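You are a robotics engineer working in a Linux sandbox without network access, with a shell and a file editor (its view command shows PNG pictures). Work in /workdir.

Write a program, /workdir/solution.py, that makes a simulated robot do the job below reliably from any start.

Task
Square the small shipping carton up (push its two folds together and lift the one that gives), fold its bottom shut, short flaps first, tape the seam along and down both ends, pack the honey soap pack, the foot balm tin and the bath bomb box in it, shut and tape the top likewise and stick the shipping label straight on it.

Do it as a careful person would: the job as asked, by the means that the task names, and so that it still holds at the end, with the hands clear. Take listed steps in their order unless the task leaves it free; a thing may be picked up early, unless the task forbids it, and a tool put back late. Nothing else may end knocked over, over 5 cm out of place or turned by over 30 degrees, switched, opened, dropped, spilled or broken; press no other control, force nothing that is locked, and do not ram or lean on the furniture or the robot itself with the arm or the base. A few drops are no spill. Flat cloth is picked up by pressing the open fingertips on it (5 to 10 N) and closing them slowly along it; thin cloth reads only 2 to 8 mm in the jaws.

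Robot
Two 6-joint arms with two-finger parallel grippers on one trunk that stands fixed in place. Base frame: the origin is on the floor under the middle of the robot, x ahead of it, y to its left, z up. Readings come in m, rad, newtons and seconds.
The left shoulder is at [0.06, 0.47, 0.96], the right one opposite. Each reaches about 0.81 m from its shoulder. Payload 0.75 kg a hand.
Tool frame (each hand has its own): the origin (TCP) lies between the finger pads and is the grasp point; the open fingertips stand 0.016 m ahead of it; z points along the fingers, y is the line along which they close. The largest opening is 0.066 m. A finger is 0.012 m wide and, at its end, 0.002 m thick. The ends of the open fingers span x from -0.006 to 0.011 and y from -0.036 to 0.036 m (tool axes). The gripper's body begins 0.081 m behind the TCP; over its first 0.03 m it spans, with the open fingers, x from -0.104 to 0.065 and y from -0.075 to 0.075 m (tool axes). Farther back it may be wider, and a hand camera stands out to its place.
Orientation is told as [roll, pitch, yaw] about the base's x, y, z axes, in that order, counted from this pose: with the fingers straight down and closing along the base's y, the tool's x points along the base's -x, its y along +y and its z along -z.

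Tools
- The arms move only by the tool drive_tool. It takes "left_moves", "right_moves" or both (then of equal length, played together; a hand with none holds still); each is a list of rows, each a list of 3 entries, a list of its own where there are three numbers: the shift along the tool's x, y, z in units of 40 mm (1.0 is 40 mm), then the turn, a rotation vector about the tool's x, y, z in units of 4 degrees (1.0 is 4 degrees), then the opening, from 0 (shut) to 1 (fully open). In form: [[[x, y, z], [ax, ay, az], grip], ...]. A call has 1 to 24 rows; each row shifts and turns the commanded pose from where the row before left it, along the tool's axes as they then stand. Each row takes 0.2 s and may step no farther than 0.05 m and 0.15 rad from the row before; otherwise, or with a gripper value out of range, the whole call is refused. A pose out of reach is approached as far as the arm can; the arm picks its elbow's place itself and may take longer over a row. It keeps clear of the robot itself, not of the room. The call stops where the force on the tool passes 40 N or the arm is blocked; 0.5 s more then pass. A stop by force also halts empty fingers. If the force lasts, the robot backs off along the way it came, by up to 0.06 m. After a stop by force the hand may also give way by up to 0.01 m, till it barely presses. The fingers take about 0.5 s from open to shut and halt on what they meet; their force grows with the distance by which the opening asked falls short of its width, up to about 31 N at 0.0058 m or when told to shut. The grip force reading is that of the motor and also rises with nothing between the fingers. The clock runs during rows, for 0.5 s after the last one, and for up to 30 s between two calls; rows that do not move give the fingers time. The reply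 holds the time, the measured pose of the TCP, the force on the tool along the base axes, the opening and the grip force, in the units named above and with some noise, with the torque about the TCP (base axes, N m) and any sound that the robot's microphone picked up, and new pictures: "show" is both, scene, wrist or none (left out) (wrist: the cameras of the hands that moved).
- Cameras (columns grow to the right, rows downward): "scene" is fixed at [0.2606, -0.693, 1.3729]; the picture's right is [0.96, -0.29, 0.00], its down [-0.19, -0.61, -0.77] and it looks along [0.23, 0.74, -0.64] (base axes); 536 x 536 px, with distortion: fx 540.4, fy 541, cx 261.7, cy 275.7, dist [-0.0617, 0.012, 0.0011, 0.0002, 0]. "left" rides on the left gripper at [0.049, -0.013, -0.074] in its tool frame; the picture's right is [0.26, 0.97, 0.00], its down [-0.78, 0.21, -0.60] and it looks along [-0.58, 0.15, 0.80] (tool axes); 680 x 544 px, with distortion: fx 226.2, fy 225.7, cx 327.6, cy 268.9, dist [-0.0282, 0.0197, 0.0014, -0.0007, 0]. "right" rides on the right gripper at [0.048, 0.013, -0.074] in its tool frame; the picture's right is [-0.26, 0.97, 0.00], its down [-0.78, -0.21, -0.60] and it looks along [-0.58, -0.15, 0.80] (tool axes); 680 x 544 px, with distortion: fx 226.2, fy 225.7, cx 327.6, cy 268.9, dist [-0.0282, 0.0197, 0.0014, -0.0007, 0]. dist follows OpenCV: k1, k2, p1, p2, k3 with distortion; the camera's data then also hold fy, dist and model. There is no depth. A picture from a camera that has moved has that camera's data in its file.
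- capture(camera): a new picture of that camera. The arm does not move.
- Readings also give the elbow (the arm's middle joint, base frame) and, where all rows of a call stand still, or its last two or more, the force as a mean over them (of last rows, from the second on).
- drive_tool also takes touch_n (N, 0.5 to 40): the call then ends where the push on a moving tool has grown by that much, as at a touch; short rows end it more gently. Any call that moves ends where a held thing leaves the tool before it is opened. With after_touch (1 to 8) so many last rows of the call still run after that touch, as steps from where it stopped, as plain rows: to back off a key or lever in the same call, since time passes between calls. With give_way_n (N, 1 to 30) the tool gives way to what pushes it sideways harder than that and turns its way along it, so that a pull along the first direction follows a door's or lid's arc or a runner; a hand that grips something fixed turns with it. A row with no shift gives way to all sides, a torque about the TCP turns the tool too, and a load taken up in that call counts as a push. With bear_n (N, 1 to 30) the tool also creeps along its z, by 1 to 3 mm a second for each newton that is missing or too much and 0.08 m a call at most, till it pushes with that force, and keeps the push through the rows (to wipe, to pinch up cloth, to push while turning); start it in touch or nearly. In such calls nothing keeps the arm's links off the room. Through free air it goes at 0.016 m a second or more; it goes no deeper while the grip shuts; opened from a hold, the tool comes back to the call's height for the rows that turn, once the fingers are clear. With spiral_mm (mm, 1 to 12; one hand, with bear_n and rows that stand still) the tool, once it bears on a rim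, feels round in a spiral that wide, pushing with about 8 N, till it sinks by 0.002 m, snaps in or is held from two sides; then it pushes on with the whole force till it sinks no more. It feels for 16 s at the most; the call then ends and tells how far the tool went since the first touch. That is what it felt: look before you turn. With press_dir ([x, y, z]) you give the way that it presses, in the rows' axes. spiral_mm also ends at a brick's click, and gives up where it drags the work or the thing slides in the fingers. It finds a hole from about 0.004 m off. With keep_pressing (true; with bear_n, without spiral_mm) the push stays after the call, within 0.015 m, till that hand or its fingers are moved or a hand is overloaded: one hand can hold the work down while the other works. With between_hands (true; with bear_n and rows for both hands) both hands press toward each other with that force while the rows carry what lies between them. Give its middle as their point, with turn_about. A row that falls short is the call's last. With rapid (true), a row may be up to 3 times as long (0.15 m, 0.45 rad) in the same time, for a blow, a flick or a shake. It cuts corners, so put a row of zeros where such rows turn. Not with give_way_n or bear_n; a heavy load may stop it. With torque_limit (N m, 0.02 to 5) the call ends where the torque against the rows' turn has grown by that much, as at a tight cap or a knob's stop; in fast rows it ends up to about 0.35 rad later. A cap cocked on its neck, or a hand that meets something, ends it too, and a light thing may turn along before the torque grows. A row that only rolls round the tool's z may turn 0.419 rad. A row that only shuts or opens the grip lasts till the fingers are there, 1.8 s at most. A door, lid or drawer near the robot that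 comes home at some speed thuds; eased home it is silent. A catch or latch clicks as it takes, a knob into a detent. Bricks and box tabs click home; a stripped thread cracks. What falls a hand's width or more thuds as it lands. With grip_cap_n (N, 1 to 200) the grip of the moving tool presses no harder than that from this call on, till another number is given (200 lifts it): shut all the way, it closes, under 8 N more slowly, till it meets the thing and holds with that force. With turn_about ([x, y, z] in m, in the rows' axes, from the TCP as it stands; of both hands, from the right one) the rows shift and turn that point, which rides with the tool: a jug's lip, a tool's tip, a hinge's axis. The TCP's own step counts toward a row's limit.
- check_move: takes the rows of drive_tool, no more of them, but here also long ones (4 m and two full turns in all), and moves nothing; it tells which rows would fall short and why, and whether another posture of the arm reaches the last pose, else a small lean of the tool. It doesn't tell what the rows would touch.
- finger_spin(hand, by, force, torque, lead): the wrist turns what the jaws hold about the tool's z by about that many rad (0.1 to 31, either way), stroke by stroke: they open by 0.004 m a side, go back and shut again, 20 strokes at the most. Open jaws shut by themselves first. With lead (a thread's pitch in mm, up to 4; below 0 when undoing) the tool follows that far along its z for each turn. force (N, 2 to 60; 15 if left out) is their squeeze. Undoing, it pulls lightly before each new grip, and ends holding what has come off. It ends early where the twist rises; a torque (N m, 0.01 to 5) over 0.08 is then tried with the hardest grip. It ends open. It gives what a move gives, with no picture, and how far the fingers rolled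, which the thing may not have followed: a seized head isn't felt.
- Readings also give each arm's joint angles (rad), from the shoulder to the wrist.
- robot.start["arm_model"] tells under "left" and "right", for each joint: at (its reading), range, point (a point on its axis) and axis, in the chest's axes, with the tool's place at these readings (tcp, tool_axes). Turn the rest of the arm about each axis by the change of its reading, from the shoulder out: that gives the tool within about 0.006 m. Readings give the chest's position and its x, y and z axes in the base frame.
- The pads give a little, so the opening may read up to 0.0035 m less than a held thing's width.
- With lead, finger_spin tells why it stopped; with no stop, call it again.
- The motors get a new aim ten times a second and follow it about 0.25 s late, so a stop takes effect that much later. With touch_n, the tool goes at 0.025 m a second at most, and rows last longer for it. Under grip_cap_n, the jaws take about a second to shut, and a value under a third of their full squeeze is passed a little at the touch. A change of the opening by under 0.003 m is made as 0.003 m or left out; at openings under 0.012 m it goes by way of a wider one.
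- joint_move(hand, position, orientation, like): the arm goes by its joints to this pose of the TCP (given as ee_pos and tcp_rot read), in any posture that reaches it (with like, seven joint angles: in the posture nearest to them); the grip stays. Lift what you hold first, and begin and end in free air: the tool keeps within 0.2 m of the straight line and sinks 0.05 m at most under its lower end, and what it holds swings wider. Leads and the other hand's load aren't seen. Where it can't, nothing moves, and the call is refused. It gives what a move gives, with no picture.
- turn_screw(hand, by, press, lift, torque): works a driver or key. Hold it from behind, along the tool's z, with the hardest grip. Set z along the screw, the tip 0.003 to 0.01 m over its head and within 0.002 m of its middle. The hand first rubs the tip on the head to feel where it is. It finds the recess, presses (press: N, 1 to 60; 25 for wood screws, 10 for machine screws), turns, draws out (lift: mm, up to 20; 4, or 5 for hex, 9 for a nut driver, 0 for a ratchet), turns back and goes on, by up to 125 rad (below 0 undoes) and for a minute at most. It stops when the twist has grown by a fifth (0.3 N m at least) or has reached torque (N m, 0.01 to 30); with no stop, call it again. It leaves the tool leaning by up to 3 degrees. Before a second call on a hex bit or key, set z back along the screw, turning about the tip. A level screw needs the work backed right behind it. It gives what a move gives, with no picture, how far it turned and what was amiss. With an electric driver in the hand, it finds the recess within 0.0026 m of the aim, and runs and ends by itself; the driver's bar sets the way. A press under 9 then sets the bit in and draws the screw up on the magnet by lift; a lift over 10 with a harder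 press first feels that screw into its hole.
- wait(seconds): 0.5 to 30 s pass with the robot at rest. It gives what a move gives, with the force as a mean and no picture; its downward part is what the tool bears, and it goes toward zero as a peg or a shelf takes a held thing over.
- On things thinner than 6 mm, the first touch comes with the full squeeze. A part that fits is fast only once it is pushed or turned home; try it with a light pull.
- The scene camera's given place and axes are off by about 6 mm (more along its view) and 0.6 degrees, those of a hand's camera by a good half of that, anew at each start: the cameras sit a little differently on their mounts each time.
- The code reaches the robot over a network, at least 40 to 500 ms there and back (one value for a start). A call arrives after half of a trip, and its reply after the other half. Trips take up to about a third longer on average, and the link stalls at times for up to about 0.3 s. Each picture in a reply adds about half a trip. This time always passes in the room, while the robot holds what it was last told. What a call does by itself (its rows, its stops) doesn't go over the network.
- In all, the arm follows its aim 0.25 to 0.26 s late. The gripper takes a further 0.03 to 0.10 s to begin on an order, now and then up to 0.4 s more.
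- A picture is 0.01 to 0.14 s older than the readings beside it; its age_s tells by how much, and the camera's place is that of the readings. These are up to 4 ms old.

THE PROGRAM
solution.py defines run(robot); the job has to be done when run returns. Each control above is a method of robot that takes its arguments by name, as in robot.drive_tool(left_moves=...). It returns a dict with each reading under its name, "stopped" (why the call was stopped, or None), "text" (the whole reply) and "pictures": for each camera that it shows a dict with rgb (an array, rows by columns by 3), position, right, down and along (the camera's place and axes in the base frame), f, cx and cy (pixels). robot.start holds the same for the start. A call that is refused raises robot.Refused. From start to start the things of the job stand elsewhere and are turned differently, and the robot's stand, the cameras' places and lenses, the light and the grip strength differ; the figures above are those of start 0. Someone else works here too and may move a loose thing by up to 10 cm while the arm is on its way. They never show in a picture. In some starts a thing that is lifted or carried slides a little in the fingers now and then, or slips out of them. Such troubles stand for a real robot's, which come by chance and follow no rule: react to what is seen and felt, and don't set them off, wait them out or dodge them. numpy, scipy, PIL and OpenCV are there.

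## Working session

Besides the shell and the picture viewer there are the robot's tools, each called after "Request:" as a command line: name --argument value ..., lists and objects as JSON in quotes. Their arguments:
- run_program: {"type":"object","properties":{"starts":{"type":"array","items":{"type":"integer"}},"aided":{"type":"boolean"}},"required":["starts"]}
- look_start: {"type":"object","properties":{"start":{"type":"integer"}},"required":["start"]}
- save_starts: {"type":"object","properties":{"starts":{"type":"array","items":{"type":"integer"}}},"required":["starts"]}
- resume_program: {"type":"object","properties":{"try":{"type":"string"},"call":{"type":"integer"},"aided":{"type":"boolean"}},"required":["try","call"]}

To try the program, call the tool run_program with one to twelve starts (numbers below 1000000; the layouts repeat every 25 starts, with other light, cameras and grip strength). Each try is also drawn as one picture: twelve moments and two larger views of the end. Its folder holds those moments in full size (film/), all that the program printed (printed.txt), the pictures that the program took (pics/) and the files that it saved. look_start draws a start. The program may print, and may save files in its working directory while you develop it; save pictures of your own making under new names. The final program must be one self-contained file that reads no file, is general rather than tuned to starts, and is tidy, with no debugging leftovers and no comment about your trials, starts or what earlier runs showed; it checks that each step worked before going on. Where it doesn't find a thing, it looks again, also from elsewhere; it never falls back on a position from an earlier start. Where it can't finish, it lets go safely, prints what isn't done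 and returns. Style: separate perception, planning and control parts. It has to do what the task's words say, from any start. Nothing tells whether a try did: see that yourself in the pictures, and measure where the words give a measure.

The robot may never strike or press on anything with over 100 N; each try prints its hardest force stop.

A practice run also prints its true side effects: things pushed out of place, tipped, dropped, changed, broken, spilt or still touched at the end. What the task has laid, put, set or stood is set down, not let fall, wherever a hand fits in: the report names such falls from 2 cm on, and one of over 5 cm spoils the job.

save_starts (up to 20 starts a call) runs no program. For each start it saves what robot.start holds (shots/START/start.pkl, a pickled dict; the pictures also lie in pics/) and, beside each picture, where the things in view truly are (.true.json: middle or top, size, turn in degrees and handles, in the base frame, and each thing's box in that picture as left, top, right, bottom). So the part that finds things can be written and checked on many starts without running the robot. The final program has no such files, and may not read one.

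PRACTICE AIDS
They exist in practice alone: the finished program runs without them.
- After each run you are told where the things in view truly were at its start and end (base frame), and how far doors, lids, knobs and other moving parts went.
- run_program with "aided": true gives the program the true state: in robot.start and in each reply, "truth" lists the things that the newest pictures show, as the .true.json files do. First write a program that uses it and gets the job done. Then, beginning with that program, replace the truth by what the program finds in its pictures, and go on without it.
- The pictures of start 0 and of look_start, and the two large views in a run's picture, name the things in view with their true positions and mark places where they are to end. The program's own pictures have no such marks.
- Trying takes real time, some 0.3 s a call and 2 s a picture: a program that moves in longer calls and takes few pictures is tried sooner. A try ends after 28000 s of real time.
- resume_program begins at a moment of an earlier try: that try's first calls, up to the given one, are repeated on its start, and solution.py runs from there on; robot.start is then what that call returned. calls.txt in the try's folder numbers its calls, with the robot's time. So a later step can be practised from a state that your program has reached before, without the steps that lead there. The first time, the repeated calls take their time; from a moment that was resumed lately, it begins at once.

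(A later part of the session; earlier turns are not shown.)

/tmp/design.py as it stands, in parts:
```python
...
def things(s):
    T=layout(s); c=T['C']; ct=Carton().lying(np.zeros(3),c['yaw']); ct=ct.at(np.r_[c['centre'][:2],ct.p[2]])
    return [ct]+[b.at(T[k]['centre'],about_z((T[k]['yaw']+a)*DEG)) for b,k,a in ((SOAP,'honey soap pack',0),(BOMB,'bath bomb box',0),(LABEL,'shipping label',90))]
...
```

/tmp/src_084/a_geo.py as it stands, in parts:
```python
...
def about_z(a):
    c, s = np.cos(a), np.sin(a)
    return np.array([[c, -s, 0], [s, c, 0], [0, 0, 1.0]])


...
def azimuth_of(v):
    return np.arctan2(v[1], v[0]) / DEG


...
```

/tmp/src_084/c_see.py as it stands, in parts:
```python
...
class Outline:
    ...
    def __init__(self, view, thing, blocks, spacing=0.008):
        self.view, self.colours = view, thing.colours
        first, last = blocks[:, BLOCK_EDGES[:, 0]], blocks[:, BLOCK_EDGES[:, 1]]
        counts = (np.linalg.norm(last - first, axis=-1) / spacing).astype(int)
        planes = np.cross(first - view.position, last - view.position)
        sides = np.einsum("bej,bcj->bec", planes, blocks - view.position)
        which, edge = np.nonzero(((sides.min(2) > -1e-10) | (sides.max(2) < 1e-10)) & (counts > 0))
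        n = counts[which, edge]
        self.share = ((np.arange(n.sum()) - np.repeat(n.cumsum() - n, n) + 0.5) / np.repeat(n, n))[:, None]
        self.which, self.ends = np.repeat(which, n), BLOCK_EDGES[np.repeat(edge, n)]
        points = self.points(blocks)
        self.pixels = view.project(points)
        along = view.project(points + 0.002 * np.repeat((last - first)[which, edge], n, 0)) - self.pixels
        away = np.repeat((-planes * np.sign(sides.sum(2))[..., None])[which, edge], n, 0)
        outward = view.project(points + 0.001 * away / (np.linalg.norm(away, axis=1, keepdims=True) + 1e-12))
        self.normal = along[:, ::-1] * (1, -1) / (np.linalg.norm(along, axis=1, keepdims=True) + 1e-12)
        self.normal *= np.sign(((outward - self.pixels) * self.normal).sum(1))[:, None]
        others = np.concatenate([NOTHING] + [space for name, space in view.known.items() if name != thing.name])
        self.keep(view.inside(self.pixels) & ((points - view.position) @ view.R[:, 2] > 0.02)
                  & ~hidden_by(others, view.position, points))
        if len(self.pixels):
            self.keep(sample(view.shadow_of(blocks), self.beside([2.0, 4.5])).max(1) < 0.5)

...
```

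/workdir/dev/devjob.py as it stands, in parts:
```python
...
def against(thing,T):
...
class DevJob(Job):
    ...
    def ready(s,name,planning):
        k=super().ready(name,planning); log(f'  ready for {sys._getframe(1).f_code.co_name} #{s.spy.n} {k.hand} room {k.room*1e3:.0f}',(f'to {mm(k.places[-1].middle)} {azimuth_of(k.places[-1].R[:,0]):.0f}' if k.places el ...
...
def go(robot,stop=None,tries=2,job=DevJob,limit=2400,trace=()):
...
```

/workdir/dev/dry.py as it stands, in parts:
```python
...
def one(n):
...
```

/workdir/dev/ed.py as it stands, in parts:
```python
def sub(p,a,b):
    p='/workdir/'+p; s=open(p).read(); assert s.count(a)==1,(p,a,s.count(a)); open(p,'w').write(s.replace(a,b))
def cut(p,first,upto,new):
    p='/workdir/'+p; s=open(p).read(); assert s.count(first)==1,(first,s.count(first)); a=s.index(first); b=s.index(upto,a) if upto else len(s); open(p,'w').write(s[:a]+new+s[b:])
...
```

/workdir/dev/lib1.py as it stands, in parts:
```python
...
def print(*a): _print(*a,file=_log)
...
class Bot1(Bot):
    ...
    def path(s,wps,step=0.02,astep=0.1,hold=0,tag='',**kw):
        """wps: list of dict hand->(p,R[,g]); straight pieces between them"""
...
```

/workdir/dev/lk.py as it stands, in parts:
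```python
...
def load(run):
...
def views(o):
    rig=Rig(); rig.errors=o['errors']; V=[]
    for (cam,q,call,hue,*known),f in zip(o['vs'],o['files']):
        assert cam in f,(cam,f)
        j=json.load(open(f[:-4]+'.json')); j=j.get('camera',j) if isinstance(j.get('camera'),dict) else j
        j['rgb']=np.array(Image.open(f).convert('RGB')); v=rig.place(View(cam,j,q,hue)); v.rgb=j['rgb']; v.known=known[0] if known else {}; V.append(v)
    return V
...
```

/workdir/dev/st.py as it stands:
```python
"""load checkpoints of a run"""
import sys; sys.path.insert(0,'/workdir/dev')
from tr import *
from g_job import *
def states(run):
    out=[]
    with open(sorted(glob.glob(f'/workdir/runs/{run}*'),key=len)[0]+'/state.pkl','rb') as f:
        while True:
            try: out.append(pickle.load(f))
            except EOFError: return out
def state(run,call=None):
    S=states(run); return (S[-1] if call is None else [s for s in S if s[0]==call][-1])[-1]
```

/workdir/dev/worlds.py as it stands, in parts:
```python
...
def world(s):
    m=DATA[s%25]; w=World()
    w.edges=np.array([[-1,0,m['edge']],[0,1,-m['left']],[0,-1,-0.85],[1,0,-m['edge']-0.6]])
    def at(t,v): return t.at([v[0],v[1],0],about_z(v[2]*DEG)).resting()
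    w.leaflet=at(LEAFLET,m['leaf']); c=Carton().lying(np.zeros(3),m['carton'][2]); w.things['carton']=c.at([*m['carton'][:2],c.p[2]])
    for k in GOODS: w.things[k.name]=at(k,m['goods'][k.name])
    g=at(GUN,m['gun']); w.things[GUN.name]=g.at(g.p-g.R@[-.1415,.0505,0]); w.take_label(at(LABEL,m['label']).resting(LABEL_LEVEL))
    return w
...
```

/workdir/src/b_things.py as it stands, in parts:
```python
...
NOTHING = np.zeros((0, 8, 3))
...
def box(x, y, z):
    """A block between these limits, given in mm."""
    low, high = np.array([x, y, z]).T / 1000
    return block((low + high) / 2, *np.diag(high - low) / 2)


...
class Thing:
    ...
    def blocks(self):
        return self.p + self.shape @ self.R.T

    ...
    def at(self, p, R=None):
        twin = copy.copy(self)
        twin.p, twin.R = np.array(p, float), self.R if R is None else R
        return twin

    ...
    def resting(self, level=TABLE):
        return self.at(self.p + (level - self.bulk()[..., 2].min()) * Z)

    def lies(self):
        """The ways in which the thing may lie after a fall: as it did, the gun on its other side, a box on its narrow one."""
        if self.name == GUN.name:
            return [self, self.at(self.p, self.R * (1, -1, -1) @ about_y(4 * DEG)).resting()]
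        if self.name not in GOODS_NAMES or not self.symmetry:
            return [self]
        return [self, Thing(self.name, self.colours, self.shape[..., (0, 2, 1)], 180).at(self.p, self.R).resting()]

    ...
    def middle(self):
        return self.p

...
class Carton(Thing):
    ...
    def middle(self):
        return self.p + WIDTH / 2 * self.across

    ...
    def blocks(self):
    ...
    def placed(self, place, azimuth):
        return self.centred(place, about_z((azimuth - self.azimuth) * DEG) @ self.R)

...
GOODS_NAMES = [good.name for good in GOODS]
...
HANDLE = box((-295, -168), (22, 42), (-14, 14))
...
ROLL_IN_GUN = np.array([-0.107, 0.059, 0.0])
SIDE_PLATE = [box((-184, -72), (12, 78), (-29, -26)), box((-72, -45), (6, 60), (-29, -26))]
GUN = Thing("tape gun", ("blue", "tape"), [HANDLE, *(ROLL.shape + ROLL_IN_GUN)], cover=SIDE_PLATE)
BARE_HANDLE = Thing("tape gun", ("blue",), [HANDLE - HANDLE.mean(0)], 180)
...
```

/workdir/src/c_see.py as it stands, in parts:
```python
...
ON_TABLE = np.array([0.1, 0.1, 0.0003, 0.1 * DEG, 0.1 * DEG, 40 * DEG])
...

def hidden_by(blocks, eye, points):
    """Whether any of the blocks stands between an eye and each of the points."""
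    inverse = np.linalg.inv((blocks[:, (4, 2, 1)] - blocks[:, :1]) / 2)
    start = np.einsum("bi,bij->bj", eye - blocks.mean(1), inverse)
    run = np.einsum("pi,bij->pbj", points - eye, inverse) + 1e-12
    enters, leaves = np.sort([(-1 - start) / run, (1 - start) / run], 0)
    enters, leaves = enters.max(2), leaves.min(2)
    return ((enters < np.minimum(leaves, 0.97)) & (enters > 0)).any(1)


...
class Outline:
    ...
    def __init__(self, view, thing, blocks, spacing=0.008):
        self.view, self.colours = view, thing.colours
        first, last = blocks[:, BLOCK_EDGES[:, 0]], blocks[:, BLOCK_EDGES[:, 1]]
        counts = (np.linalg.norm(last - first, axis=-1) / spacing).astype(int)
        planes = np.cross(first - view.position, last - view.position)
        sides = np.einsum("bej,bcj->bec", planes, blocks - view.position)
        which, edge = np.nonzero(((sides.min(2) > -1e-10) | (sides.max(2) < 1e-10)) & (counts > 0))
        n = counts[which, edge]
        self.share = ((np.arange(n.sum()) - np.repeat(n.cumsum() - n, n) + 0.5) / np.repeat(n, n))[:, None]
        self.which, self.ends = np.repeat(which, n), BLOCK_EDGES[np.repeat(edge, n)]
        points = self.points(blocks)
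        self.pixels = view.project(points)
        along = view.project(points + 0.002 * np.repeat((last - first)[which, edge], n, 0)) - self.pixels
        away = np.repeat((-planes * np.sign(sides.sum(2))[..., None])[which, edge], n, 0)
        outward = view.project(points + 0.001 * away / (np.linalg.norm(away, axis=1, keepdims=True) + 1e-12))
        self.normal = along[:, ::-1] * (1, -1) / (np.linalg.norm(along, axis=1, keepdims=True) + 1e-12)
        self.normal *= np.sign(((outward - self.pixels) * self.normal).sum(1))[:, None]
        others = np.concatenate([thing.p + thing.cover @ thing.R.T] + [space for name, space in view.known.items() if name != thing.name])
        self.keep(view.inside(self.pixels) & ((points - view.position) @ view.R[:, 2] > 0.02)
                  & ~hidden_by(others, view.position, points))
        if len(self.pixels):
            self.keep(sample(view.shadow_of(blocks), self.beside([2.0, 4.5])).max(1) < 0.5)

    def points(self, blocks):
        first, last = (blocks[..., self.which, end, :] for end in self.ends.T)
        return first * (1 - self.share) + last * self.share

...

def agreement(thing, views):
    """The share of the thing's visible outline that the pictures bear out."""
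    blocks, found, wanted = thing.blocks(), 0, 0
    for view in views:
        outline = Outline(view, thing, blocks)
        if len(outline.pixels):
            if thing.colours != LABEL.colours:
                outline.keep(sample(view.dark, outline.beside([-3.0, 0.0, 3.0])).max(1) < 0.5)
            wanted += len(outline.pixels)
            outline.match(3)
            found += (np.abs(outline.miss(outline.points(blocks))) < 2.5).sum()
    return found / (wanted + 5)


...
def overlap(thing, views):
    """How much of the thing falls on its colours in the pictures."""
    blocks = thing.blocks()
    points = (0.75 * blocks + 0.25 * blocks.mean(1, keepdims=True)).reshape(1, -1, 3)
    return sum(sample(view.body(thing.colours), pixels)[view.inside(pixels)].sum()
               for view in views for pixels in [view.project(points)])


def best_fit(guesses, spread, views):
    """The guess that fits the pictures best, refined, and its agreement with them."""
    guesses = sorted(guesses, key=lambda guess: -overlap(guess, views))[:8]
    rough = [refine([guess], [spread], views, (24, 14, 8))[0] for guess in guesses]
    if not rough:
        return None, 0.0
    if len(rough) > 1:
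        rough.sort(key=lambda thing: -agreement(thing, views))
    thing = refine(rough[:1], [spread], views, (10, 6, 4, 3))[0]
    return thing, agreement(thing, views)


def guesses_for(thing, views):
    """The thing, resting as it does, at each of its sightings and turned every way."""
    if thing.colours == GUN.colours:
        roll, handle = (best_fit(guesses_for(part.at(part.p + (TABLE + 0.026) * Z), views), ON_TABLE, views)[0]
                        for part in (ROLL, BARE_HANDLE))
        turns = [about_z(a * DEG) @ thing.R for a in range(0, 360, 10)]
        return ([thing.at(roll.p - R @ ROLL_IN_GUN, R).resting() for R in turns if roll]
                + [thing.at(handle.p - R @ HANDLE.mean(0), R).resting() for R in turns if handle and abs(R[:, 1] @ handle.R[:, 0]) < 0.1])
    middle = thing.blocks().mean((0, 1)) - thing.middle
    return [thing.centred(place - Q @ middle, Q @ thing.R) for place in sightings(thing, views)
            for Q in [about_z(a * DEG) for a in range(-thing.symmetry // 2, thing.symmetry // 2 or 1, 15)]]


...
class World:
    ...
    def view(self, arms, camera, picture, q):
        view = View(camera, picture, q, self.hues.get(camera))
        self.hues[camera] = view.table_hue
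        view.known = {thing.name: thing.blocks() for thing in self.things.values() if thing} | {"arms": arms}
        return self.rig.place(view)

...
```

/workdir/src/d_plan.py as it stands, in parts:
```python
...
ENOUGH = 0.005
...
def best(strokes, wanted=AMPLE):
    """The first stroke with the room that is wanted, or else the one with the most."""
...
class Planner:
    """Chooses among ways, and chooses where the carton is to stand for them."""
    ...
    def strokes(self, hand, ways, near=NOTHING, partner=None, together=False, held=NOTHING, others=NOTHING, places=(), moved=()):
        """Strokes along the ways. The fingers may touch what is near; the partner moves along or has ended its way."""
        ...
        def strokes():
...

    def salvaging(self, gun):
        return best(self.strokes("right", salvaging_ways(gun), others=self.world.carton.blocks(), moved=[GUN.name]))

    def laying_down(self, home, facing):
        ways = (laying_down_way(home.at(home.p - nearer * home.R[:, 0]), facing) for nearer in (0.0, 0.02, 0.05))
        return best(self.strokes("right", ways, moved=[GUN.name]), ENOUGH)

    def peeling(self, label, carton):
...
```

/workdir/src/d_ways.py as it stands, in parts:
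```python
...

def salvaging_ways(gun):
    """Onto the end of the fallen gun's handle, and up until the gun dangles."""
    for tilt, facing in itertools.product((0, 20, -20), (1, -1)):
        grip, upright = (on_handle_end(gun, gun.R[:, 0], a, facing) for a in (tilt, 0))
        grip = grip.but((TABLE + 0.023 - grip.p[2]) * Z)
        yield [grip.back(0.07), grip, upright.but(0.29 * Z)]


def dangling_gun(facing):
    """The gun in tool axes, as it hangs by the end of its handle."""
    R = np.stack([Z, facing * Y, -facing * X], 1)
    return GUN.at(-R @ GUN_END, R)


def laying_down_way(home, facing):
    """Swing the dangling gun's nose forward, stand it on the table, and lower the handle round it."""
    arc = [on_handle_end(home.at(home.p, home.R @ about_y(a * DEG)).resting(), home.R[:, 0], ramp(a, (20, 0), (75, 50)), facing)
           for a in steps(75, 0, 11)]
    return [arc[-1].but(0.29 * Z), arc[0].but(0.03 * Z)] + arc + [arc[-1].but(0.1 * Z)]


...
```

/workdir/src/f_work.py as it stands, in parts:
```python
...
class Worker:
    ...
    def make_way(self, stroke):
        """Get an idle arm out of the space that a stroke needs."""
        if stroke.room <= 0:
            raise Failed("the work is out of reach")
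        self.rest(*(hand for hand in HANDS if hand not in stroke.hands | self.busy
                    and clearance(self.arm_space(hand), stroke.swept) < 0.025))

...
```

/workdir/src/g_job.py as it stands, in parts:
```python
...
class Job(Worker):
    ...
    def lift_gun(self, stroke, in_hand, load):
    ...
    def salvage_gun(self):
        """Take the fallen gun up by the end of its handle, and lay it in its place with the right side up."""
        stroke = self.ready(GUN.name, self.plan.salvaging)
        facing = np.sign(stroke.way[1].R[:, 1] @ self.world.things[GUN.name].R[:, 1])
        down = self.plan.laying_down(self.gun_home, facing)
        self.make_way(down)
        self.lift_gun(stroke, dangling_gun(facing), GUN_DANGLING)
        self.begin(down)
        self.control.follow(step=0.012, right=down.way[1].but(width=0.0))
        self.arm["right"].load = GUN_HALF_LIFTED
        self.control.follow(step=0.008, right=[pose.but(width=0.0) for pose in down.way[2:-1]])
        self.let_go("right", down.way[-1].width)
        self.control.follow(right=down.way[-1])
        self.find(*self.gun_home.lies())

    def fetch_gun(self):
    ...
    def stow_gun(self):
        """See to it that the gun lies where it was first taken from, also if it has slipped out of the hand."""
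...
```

View /tmp/a.png

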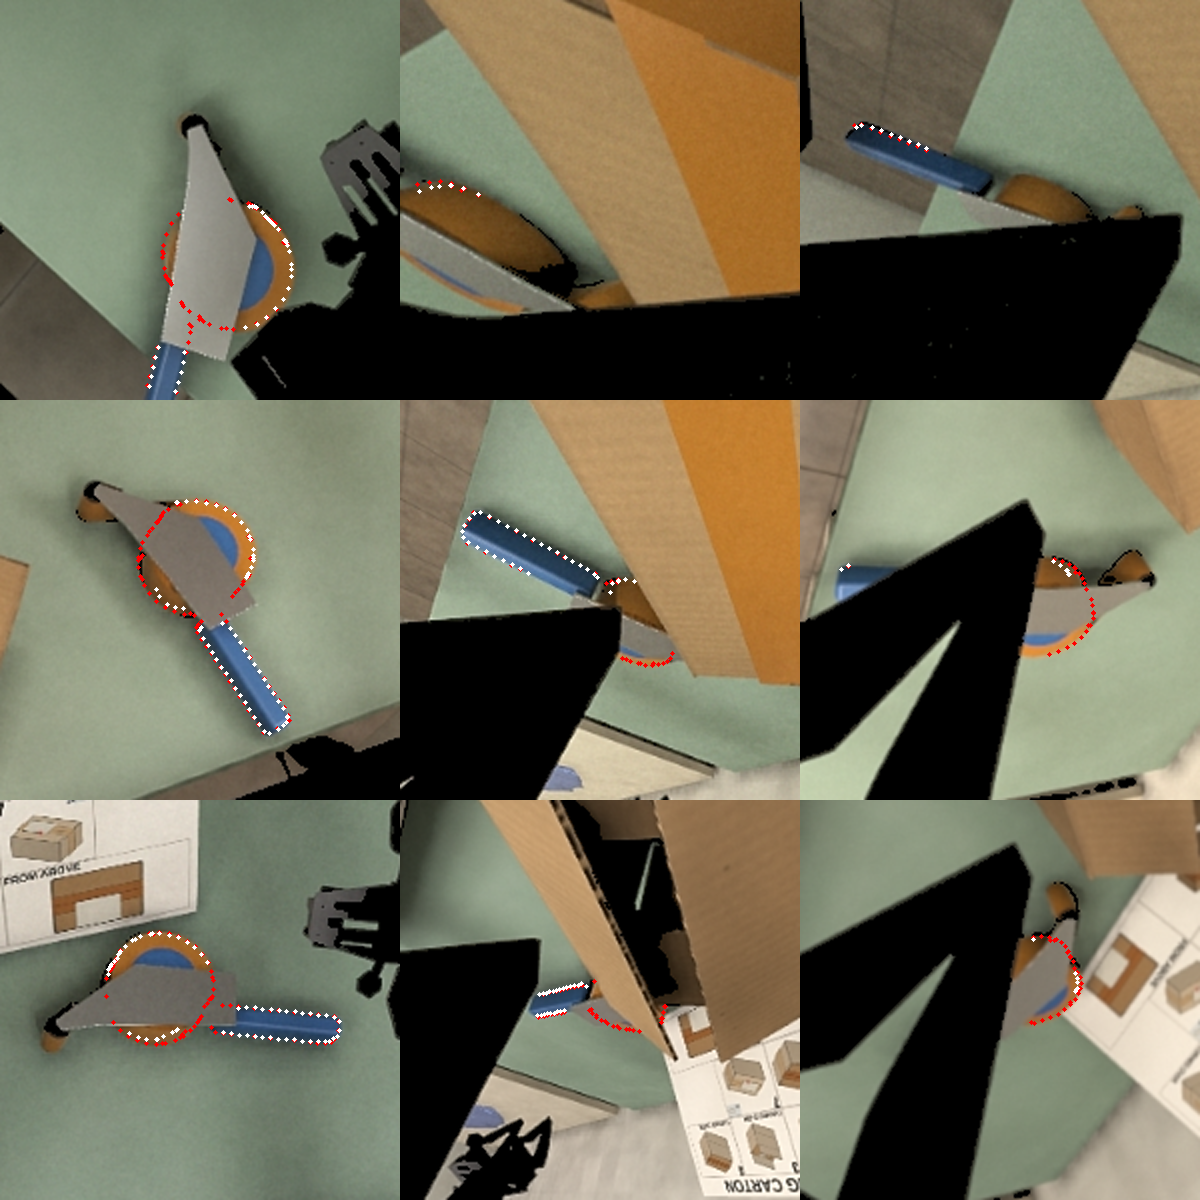

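```bash
cd /workdir; PYTHONPATH=dev python3 - <<'E'
from ed import *
sub('src/c_see.py','''def hidden_by(blocks, eye, points):
    """Whether any of the blocks stands between an eye and each of the points."""''','''def hidden_by(blocks, eye, points, reach=0.97):
    """Whether any of the blocks stands in this share of the way from an eye to each of the points."""''')
sub('src/c_see.py','np.minimum(leaves, 0.97)','np.minimum(leaves, reach)')
sub('src/c_see.py','''np.concatenate([thing.p + thing.cover @ thing.R.T] + [space for''','''np.concatenate([NOTHING] + [space for''')
sub('src/c_see.py','''                  & ~hidden_by(others, view.position, points))
        if len''','''                  & ~hidden_by(others, view.position, points)
                  & ~hidden_by(thing.p + thing.cover @ thing.R.T, view.position, points, 1.0))
        if len''')
sub('src/b_things.py','[box((-184, -72), (12, 78), (-29, -26)), box((-72, -45), (6, 60), (-29, -26))]','[box((-186, -72), (5, 81), (-29, -26)), box((-72, -45), (3, 66), (-29, -26))]')
E
cat > /tmp/h.py <<'E'
import sys; sys.path.insert(0,'/workdir/dev')
from lk import *
import devjob,time
for s in (12,17,22):
    L=load(f'084_start{s}'); bad=[l for l in L if l['name']=='locate' and l['args'][0][0].name=='tape gun' and l['result'] is None][:4]
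    for l in bad:
        V=views(l); g=l['args'][0][0]; g=GUN.at(g.p,g.R); t0=time.time()
        fits=[best_fit(guesses_for(x,V),ON_TABLE,V) for x in g.lies()]
        h=best_fit(guesses_for(BARE_HANDLE.at([0,0,.766]),V),ON_TABLE,V)
        print(s,l['call'],len(V),[round(float(f[1]),2) for f in fits],devjob.against(max(fits,key=lambda f:f[1])[0],l['truth']),round(time.time()-t0),h[0] and (h[0].p.round(3),round(azimuth_of(h[0].R[:,0])),round(h[1],2)))
E
cd /tmp; OMP_NUM_THREADS=1 python3 /tmp/h.py
```

```text
12 701 3 [0.26, 0.71] tape gun [347 -537 768] 26 err[1 1 1] yaw 25.0 tilt 174 4 (array([ 0.236, -0.566,  0.766]), 22, np.float64(0.56))
12 708 5 [0.28, 0.74] tape gun [347 -537 768] 26 5 (array([ 0.236, -0.566,  0.766]), 22, np.float64(0.56))
12 716 7 [0.28, 0.73] tape gun [347 -537 768] 26 8 (array([ 0.236, -0.566,  0.766]), 22, np.float64(0.56))
12 724 9 [0.29, 0.71] tape gun [347 -536 768] 26 9 (array([ 0.236, -0.566,  0.766]), 22, np.float64(0.56))
17 621 3 [0.02, 0.18] tape gun [398 -143 768] 174 err[8 276 1] yaw 9.0 tilt 176 3 (array([ 0.303, -0.415,  0.766]), 7, np.float64(0.84))
17 628 5 [0.24, 0.79] tape gun [395 -420 768] 9 5 (array([ 0.303, -0.415,  0.766]), 7, np.float64(0.84))
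17 636 7 [0.3, 0.18] tape gun [395 -423 769] -14 7 (array([ 0.303, -0.415,  0.766]), 7, np.float64(0.84))
17 644 9 [0.18, 0.82] tape gun [394 -419 768] 9 10 (array([ 0.302, -0.413,  0.766]), 7, np.float64(0.85))
22 635 3 [0.32, 0.71] tape gun [474 -460 768] 74 err[5 2 1] yaw 73.0 tilt 176 1 (array([ 0.43 , -0.539,  0.766]), 73, np.float64(0.73))
22 642 5 [0.32, 0.71] tape gun [474 -460 768] 74 2 (array([ 0.43 , -0.539,  0.766]), 73, np.float64(0.73))
22 650 7 [0.32, 0.67] tape gun [376 -641 768] -110 2 (array([ 0.43 , -0.539,  0.766]), 73, np.float64(0.73))
22 658 9 [0.32, 0.64] tape gun [376 -641 768] -110 3 (array([ 0.43 , -0.538,  0.766]), 73, np.float64(0.73))
```

```bash
cd /workdir; PYTHONPATH=dev python3 - <<'E'
from ed import *
cut('src/c_see.py','''        turns = [about_z(a * DEG) @ thing.R for a in range(0, 360, 10)]''','''    middle = thing.blocks()''','''        by_roll = [thing.at(roll.p - R @ ROLL_IN_GUN, R) for a in range(0, 360, 10) for R in [about_z(a * DEG) @ thing.R] if roll]
        by_handle = [thing.at(handle.p - R @ HANDLE.mean(0), R) for a in (0, 180) if handle
                     for R in [about_z((azimuth_of(handle.R[:, 0]) - azimuth_of(thing.R[:, 0]) + a) * DEG) @ thing.R]]
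        return [guess.resting() for guess in by_handle + sorted(by_roll, key=lambda guess: -overlap(guess, views))[:6]]
''')
sub('src/c_see.py','''def agreement(thing, views):
    """The share of the thing's visible outline that the pictures bear out."""''','''def agreement(thing, views, doubt=5):
    """The share of the thing's visible outline that the pictures bear out, with so many points counted against it."""''')
sub('src/c_see.py','found / (wanted + 5)','found / (wanted + doubt)')
sub('src/c_see.py','rough.sort(key=lambda thing: -agreement(thing, views))','rough.sort(key=lambda thing: -agreement(thing, views, 60))')
E
cd /tmp; OMP_NUM_THREADS=1 python3 /tmp/h.py | cut -c1-110 > /tmp/o1.txt &
cat > /tmp/g.py <<'E'
import sys; sys.path.insert(0,'/workdir/dev')
from st import *
rng=np.random.default_rng(0)
for s in (12,17,22,21,6,10,23,4,3,13,14,5):
    w=states(f'084_start{s}')[0][-1]['world']; P=Planner(w); home=w.things[GUN.name]; home=GUN.at(home.p,home.R)
    c=states(f'084_start{s}')[0][-1]['folding_station']; w.things['carton']=c.placed((c.middle[0],-0.09),-40)
    for n in GOODS_NAMES: w.things.pop(n)
    o=[]
    for k in range(12):
        g=home.lies()[1]; g=g.at(g.p,about_z(rng.uniform(0,6.28))@g.R); g=g.at(g.p+np.append([rng.uniform(.36,.5),rng.uniform(-.56,-.4)]-(g.p+g.R@[-.1415,.05,0])[:2],0))
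        o.append(round(P.salvaging(g).room*1e3))
    print(s,home.p.round(2),[round(P.laying_down(home,f).room*1e3) for f in (1,-1)],o)
E
OMP_NUM_THREADS=1 python3 /tmp/g.py; wait; cat /tmp/o1.txt
```

```text
12 [ 0.62 -0.59  0.77] [12, 12] [12, 12, 12, 12, 12, 12, 12, 12, 12, 12, 12, 12]
17 [ 0.69 -0.59  0.77] [11, -14] [-14, 12, 12, 12, 12, 12, 12, 12, 12, 12, 12, 12]
22 [ 0.57 -0.63  0.77] [12, 12] [-30, 4, 12, 5, -6, 12, 12, 12, 12, 12, 12, 6]
21 [ 0.74 -0.6   0.77] [12, 6] [12, 12, 12, 12, 12, 12, 12, 12, 12, 12, 12, 2]
6 [ 0.64 -0.65  0.77] [12, 12] [-21, 12, 12, 12, 12, 12, -32, 12, 12, 12, 12, 12]
10 [ 0.56 -0.67  0.77] [12, 12] [12, 12, 11, 12, 12, 12, 12, 12, 12, 12, 12, 12]
23 [ 0.59 -0.6   0.77] [12, 12] [12, 12, 12, 12, 12, 12, 12, 12, 12, -12, 12, 12]
4 [ 0.7  -0.64  0.77] [12, 12] [12, -19, 12, 12, 12, 12, 12, 12, 12, 12, 12, 12]
3 [ 0.65 -0.62  0.77] [12, 12] [12, 12, 12, 12, 12, 12, -19, 12, 12, 12, 12, -30]
13 [ 0.61 -0.56  0.77] [12, 12] [12, 12, 12, 12, 12, 12, 12, 12, 3, 12, 12, 12]
14 [ 0.64 -0.58  0.77] [12, 12] [12, 12, 12, 12, 12, 12, 12, 12, 12, 3, 12, 12]
5 [ 0.6  -0.68  0.77] [12, 12] [12, 12, 12, 12, 12, 12, 12, 12, 12, 12, 12, 12]
12 701 3 [0.25, 0.71] tape gun [347 -537 768] 26 err[1 1 1] yaw 25.0 tilt 174 5 (array([ 0.236, -0.566,  0.766
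12 708 5 [0.28, 0.72] tape gun [347 -537 768] 26 7 (array([ 0.236, -0.566,  0.766]), 22, np.float64(0.56))
12 716 7 [0.28, 0.72] tape gun [347 -537 768] 26 10 (array([ 0.236, -0.566,  0.766]), 22, np.float64(0.56))
12 724 9 [0.27, 0.71] tape gun [347 -536 768] 26 10 (array([ 0.236, -0.566,  0.766]), 22, np.float64(0.56))
17 621 3 [0.37, 0.79] tape gun [395 -420 768] 9 err[5 -1 1] yaw 9.0 tilt 176 3 (array([ 0.303, -0.415,  0.766]
17 628 5 [0.37, 0.79] tape gun [395 -420 768] 9 5 (array([ 0.303, -0.415,  0.766]), 7, np.float64(0.84))
17 636 7 [0.34, 0.74] tape gun [395 -420 768] 9 9 (array([ 0.303, -0.415,  0.766]), 7, np.float64(0.84))
17 644 9 [0.42, 0.81] tape gun [394 -419 768] 9 11 (array([ 0.302, -0.413,  0.766]), 7, np.float64(0.85))
22 635 3 [0.33, 0.71] tape gun [474 -460 768] 74 err[5 2 1] yaw 73.0 tilt 176 1 (array([ 0.43 , -0.539,  0.766
22 642 5 [0.33, 0.71] tape gun [474 -460 768] 74 2 (array([ 0.43 , -0.539,  0.766]), 73, np.float64(0.73))
22 650 7 [0.33, 0.63] tape gun [474 -460 768] 74 3 (array([ 0.43 , -0.539,  0.766]), 73, np.float64(0.73))
22 658 9 [0.34, 0.62] tape gun [474 -460 768] 74 3 (array([ 0.43 , -0.538,  0.766]), 73, np.float64(0.73))
```

```bash
cd /workdir; PYTHONPATH=dev python3 - <<'E'
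from ed import *
cut('src/d_ways.py','def salvaging_ways(gun):','''        grip, upright =''','''def salvaging_ways(gun, facing):
    """Onto the end of the fallen gun's handle, and up until the gun dangles."""
    for tilt in (0, 20, -20, 35, -35):
''')
sub('src/d_plan.py','''    def salvaging(self, gun):
        return best(self.strokes("right", salvaging_ways(gun), others''','''    def salvaging(self, gun, facing):
        return best(self.strokes("right", salvaging_ways(gun, facing), others''')
sub('src/d_plan.py','''        ways = (laying_down_way(home.at(home.p - nearer * home.R[:, 0]), facing) for nearer in (0.0, 0.02, 0.05))
        return best(self.strokes("right", ways, moved=[GUN.name]), ENOUGH)
''','''        places = (home.at(home.p - nearer * home.R[:, 0], about_z(yaw * DEG) @ home.R)
                  for yaw, nearer in itertools.product((0, 15, -15), (0.0, 0.025, 0.05)))
        return best(self.strokes("right", (laying_down_way(place, facing) for place in places), moved=[GUN.name]), ENOUGH)
''')
sub('src/g_job.py','''        stroke = self.ready(GUN.name, self.plan.salvaging)
        facing = np.sign(stroke.way[1].R[:, 1] @ self.world.things[GUN.name].R[:, 1])
        down = self.plan.laying_down(self.gun_home, facing)
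        self.make_way(down)
        self.lift_gun(stroke, dangling_gun(facing), GUN_DANGLING)
''','''        downs = {facing: self.plan.laying_down(self.gun_home, facing) for facing in (1, -1)}
        facing, down = max(downs.items(), key=lambda one: min(one[1].room, self.plan.salvaging(self.world.things[GUN.name], one[0]).room))
        self.make_way(down)
        self.lift_gun(self.ready(GUN.name, lambda gun: self.plan.salvaging(gun, facing)), dangling_gun(facing), GUN_DANGLING)
''')
E
cat > dev/x2.py <<'E'
from devjob import *
import devjob,d_plan,d_ways
class X(DevJob):
    def flip(s):
        s.gun_home=s.world.things[GUN.name]
        real=d_ways.laying_down_way
        d_plan.laying_down_way=lambda h,f: real(h,-f)
        s.salvage_gun()
        d_plan.laying_down_way=real
    def back(s): s.stow_gun()
    def again(s): s.fetch_gun(); s.stow_gun()
    def steps(s): return [('survey',s.survey),('flip',s.flip),('back',s.back),('again',s.again)]
E
cat > solution.py <<'E'
import os,sys
os.environ['OMP_NUM_THREADS']=os.environ['OPENBLAS_NUM_THREADS']='1'
sys.path.insert(0,'/workdir/dev')
import devjob,x2
def run(robot): devjob.go(robot,job=x2.X,tries=1,limit=600,trace=['salvage_gun'])
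E
(export OMP_NUM_THREADS=1; cd /tmp; timeout 1500 python3 /workdir/dev/dry.py Q > /tmp/dry.txt 2>&1 &) ; python3 -c "
import sys; sys.path.insert(0,'/workdir/dev'); import os; os.chdir('/tmp'); import x2"
```

```text
(no output)
```

Request:
run_program --starts '[21,5,12]' --aided true

```text
start 21: the program ran to its end; ended at 446 s after 288 calls; force stops 0; side effects: none; picture: runs/085_start21/film.png
truly, at the start (base frame, m): small shipping carton middle [0.483, -0.086, 0.742], turned -72.0 degrees; honey soap pack middle [0.493, 0.23, 0.754], turned 92.0 degrees; small shipping carton inside top [0.441, -0.1, 0.818], turned -72.0 degrees; foot balm tin middle [0.58, 0.115, 0.756], turned -29.0 degrees; bath bomb box middle [0.45, 0.118, 0.761], turned -85.0 degrees; shipping label middle [0.616, 0.242, 0.815], turned -80.0 degrees; small shipping carton left bottom flap middle [0.392, -0.079, 0.748], turned to 0.0 degrees (shut 90.0, open 0.0); small shipping carton front bottom flap middle [0.399, -0.113, 0.742], turned to 0.0 degrees (shut 90.0, open 0.0); small shipping carton left wall middle [0.473, -0.053, 0.748], turned to 2.0 degrees (shut 90.0, open 0.0); small shipping carton back bottom flap middle [0.445, -0.256, 0.751], turned to 0.0 degrees (shut 90.0, open 0.0); small shipping carton left top flap middle [0.553, -0.027, 0.748], turned to 0.0 degrees (shut 90.0, open 0.0); small shipping carton back wall middle [0.529, -0.229, 0.751], turned to 178.0 degrees (shut 90.0, open 0.0); label feeder middle [0.641, 0.246, 0.777], turned -80.0 degrees; small shipping carton front top flap middle [0.568, -0.059, 0.742], turned to 0.0 degrees (shut 90.0, open 0.0)
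truly, at the end (base frame, m): honey soap pack middle [0.493, 0.23, 0.754], turned 92.0 degrees; foot balm tin middle [0.58, 0.115, 0.756], turned -29.0 degrees; bath bomb box middle [0.45, 0.118, 0.761], turned -85.0 degrees; shipping label middle [0.616, 0.242, 0.815], turned -80.0 degrees; blue tape gun middle [0.6, -0.552, 0.769], turned -1.0 degrees; small shipping carton left wall middle [0.473, -0.053, 0.748], turned to 2.0 degrees (shut 90.0, open 0.0); small shipping carton back wall middle [0.529, -0.229, 0.751], turned to 178.0 degrees (shut 90.0, open 0.0); small shipping carton front bottom flap middle [0.399, -0.113, 0.742], turned to 0.0 degrees (shut 90.0, open 0.0); small shipping carton left bottom flap middle [0.392, -0.079, 0.748], turned to 0.0 degrees (shut 90.0, open 0.0); small shipping carton back bottom flap middle [0.445, -0.256, 0.751], turned to 0.0 degrees (shut 90.0, open 0.0); small shipping carton front top flap middle [0.568, -0.059, 0.742], turned to 0.0 degrees (shut 90.0, open 0.0); small shipping carton left top flap middle [0.553, -0.027, 0.748], turned to 0.0 degrees (shut 90.0, open 0.0); small shipping carton back top flap middle [0.614, -0.202, 0.751], turned to 0.0 degrees (shut 90.0, open 0.0); leaflet middle [0.813, -0.13, 0.873], turned -99.0 degrees
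truly, parts that move: small shipping carton left bottom flap turns from 90 (shut) to 0 (open) degrees: 0 at the start, 0 to 0 on the way, 0 at the end; small shipping carton front bottom flap turns from 90 (shut) to 0 (open) degrees: 0 at the start, 0 to 0 on the way, 0 at the end; small shipping carton left wall turns from 90 (shut) to 0 (open) degrees: 2 at the start, 2 to 2 on the way, 2 at the end; small shipping carton back bottom flap turns from 90 (shut) to 0 (open) degrees: 0 at the start, 0 to 0 on the way, 0 at the end; small shipping carton left top flap turns from 90 (shut) to 0 (open) degrees: 0 at the start, 0 to 0 on the way, 0 at the end; small shipping carton back wall turns from 90 (shut) to 0 (open) degrees: 178 at the start, 178 to 178 on the way, 178 at the end; small shipping carton front top flap turns from 90 (shut) to 0 (open) degrees: 0 at the start, 0 to 0 on the way, 0 at the end; small shipping carton back top flap turns from 90 (shut) to 0 (open) degrees: 0 at the start, 0 to 0 on the way, 0 at the end

start 5: the program ran to its end; ended at 278 s after 174 calls; force stops 0; side effects: none; picture: runs/085_start5/film.png
truly, at the start (base frame, m): small shipping carton middle [0.416, -0.253, 0.742], turned -110.0 degrees; honey soap pack middle [0.484, -0.078, 0.754], turned -1.0 degrees; small shipping carton inside top [0.374, -0.238, 0.818], turned -110.0 degrees; foot balm tin middle [0.418, 0.122, 0.756], turned -98.0 degrees; bath bomb box middle [0.357, -0.032, 0.761], turned 17.0 degrees; shipping label middle [0.572, 0.047, 0.815], turned -107.0 degrees; small shipping carton back top flap middle [0.449, -0.424, 0.751], turned to 0.0 degrees (shut 90.0, open 0.0); small shipping carton back wall middle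 [0.365, -0.394, 0.751], turned to 178.0 degrees (shut 90.0, open 0.0); small shipping carton front top flap middle [0.5, -0.283, 0.742], turned to 0.0 degrees (shut 90.0, open 0.0); small shipping carton left top flap middle [0.508, -0.249, 0.748], turned to 0.0 degrees (shut 90.0, open 0.0); small shipping carton left wall middle [0.428, -0.22, 0.748], turned to 2.0 degrees (shut 90.0, open 0.0); small shipping carton back bottom flap middle [0.281, -0.364, 0.751], turned to 0.0 degrees (shut 90.0, open 0.0); small shipping carton left bottom flap middle [0.348, -0.191, 0.748], turned to 0.0 degrees (shut 90.0, open 0.0); label feeder middle [0.597, 0.04, 0.777], turned -107.0 degrees; small shipping carton front bottom flap middle [0.332, -0.223, 0.742], turned to 0.0 degrees (shut 90.0, open 0.0); leaflet middle [0.758, -0.426, 0.873], turned -97.0 degrees
truly, at the end (base frame, m): small shipping carton middle [0.416, -0.253, 0.742], turned -110.0 degrees; honey soap pack middle [0.484, -0.078, 0.754], turned -1.0 degrees; small shipping carton inside top [0.374, -0.238, 0.818], turned -110.0 degrees; foot balm tin middle [0.418, 0.122, 0.756], turned -98.0 degrees; bath bomb box middle [0.357, -0.032, 0.761], turned 17.0 degrees; shipping label middle [0.572, 0.047, 0.815], turned -107.0 degrees; blue tape gun middle [0.455, -0.635, 0.769], turned -4.0 degrees; small shipping carton right top flap middle [0.433, -0.456, 0.744], turned to -0.0 degrees (shut 90.0, open 0.0); small shipping carton back top flap middle [0.449, -0.424, 0.751], turned to 0.0 degrees (shut 90.0, open 0.0); small shipping carton right wall middle [0.353, -0.427, 0.744], turned to 2.0 degrees (shut 90.0, open 0.0); small shipping carton back wall middle [0.365, -0.394, 0.751], turned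 to 178.0 degrees (shut 90.0, open 0.0); small shipping carton back bottom flap middle [0.281, -0.364, 0.751], turned to 0.0 degrees (shut 90.0, open 0.0); small shipping carton front top flap middle [0.5, -0.283, 0.742], turned to 0.0 degrees (shut 90.0, open 0.0); leaflet middle [0.76, -0.426, 0.873], turned -97.0 degrees; small shipping carton left top flap middle [0.508, -0.249, 0.748], turned to 0.0 degrees (shut 90.0, open 0.0)
truly, parts that move: small shipping carton back top flap turns from 90 (shut) to 0 (open) degrees: 0 at the start, 0 to 0 on the way, 0 at the end; small shipping carton back wall turns from 90 (shut) to 0 (open) degrees: 178 at the start, 178 to 178 on the way, 178 at the end; small shipping carton front top flap turns from 90 (shut) to 0 (open) degrees: 0 at the start, 0 to 0 on the way, 0 at the end; small shipping carton left top flap turns from 90 (shut) to 0 (open) degrees: 0 at the start, 0 to 0 on the way, 0 at the end; small shipping carton left wall turns from 90 (shut) to 0 (open) degrees: 2 at the start, 2 to 2 on the way, 2 at the end; small shipping carton back bottom flap turns from 90 (shut) to 0 (open) degrees: 0 at the start, 0 to 0 on the way, 0 at the end; small shipping carton left bottom flap turns from 90 (shut) to 0 (open) degrees: 0 at the start, 0 to 0 on the way, 0 at the end; small shipping carton front bottom flap turns from 90 (shut) to 0 (open) degrees: 0 at the start, 0 to 0 on the way, 0 at the end

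start 12: the program ran to its end; ended at 208 s after 132 calls; force stops 1, the hardest at 40 N; side effects: gift gun is still touched; picture: runs/085_start12/film.png
truly, at the start (base frame, m): honey soap pack middle [0.385, 0.106, 0.754], turned 3.0 degrees; small shipping carton inside top [0.4, -0.145, 0.818], turned -90.0 degrees; foot balm tin middle [0.34, 0.031, 0.756], turned 69.0 degrees; bath bomb box middle [0.366, 0.178, 0.761], turned -86.0 degrees; shipping label middle [0.585, 0.125, 0.815], turned -90.0 degrees; small shipping carton left bottom flap middle [0.36, -0.11, 0.748], turned to 0.0 degrees (shut 90.0, open 0.0); small shipping carton front bottom flap middle [0.356, -0.145, 0.742], turned to 0.0 degrees (shut 90.0, open 0.0); small shipping carton left wall middle [0.445, -0.11, 0.748], turned to 2.0 degrees (shut 90.0, open 0.0); small shipping carton back bottom flap middle [0.356, -0.295, 0.751], turned to 0.0 degrees (shut 90.0, open 0.0); small shipping carton back wall middle [0.445, -0.295, 0.751], turned to 178.0 degrees (shut 90.0, open 0.0); small shipping carton left top flap middle [0.53, -0.11, 0.748], turned to 0.0 degrees (shut 90.0, open 0.0); small shipping carton front top flap middle [0.534, -0.145, 0.742], turned to 0.0 degrees (shut 90.0, open 0.0); label feeder middle [0.611, 0.125, 0.777], turned -90.0 degrees
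truly, at the end (base frame, m): small shipping carton middle [0.445, -0.145, 0.742], turned -90.0 degrees; honey soap pack middle [0.385, 0.106, 0.754], turned 3.0 degrees; small shipping carton inside top [0.4, -0.145, 0.818], turned -90.0 degrees; foot balm tin middle [0.34, 0.031, 0.756], turned 69.0 degrees; bath bomb box middle [0.366, 0.178, 0.761], turned -86.0 degrees; shipping label middle [0.585, 0.125, 0.815], turned -90.0 degrees; blue tape gun middle [0.423, -0.622, 0.767], turned -1.0 degrees; small shipping carton left bottom flap middle [0.36, -0.11, 0.748], turned to 0.0 degrees (shut 90.0, open 0.0); small shipping carton left wall middle [0.445, -0.11, 0.748], turned to 2.0 degrees (shut 90.0, open 0.0); small shipping carton front bottom flap middle [0.356, -0.145, 0.742], turned to 0.0 degrees (shut 90.0, open 0.0); small shipping carton left top flap middle [0.53, -0.11, 0.748], turned to 0.0 degrees (shut 90.0, open 0.0); small shipping carton front top flap middle [0.534, -0.145, 0.742], turned to 0.0 degrees (shut 90.0, open 0.0); small shipping carton back bottom flap middle [0.356, -0.295, 0.751], turned to 0.0 degrees (shut 90.0, open 0.0); small shipping carton back wall middle [0.445, -0.295, 0.751], turned to 178.0 degrees (shut 90.0, open 0.0); small shipping carton back top flap middle [0.534, -0.295, 0.751], turned to 0.0 degrees (shut 90.0, open 0.0); label feeder middle [0.611, 0.125, 0.777], turned -90.0 degrees
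truly, parts that move: small shipping carton left bottom flap turns from 90 (shut) to 0 (open) degrees: 0 at the start, 0 to 0 on the way, 0 at the end; small shipping carton front bottom flap turns from 90 (shut) to 0 (open) degrees: 0 at the start, 0 to 0 on the way, 0 at the end; small shipping carton left wall turns from 90 (shut) to 0 (open) degrees: 2 at the start, 2 to 2 on the way, 2 at the end; small shipping carton back bottom flap turns from 90 (shut) to 0 (open) degrees: 0 at the start, 0 to 0 on the way, 0 at the end; small shipping carton back wall turns from 90 (shut) to 0 (open) degrees: 178 at the start, 178 to 178 on the way, 178 at the end; small shipping carton left top flap turns from 90 (shut) to 0 (open) degrees: 0 at the start, 0 to 0 on the way, 0 at the end; small shipping carton front top flap turns from 90 (shut) to 0 (open) degrees: 0 at the start, 0 to 0 on the way, 0 at the end; small shipping carton back top flap turns from 90 (shut) to 0 (open) degrees: 0 at the start, 0 to 0 on the way, 0 at the end
gave up at flip
```

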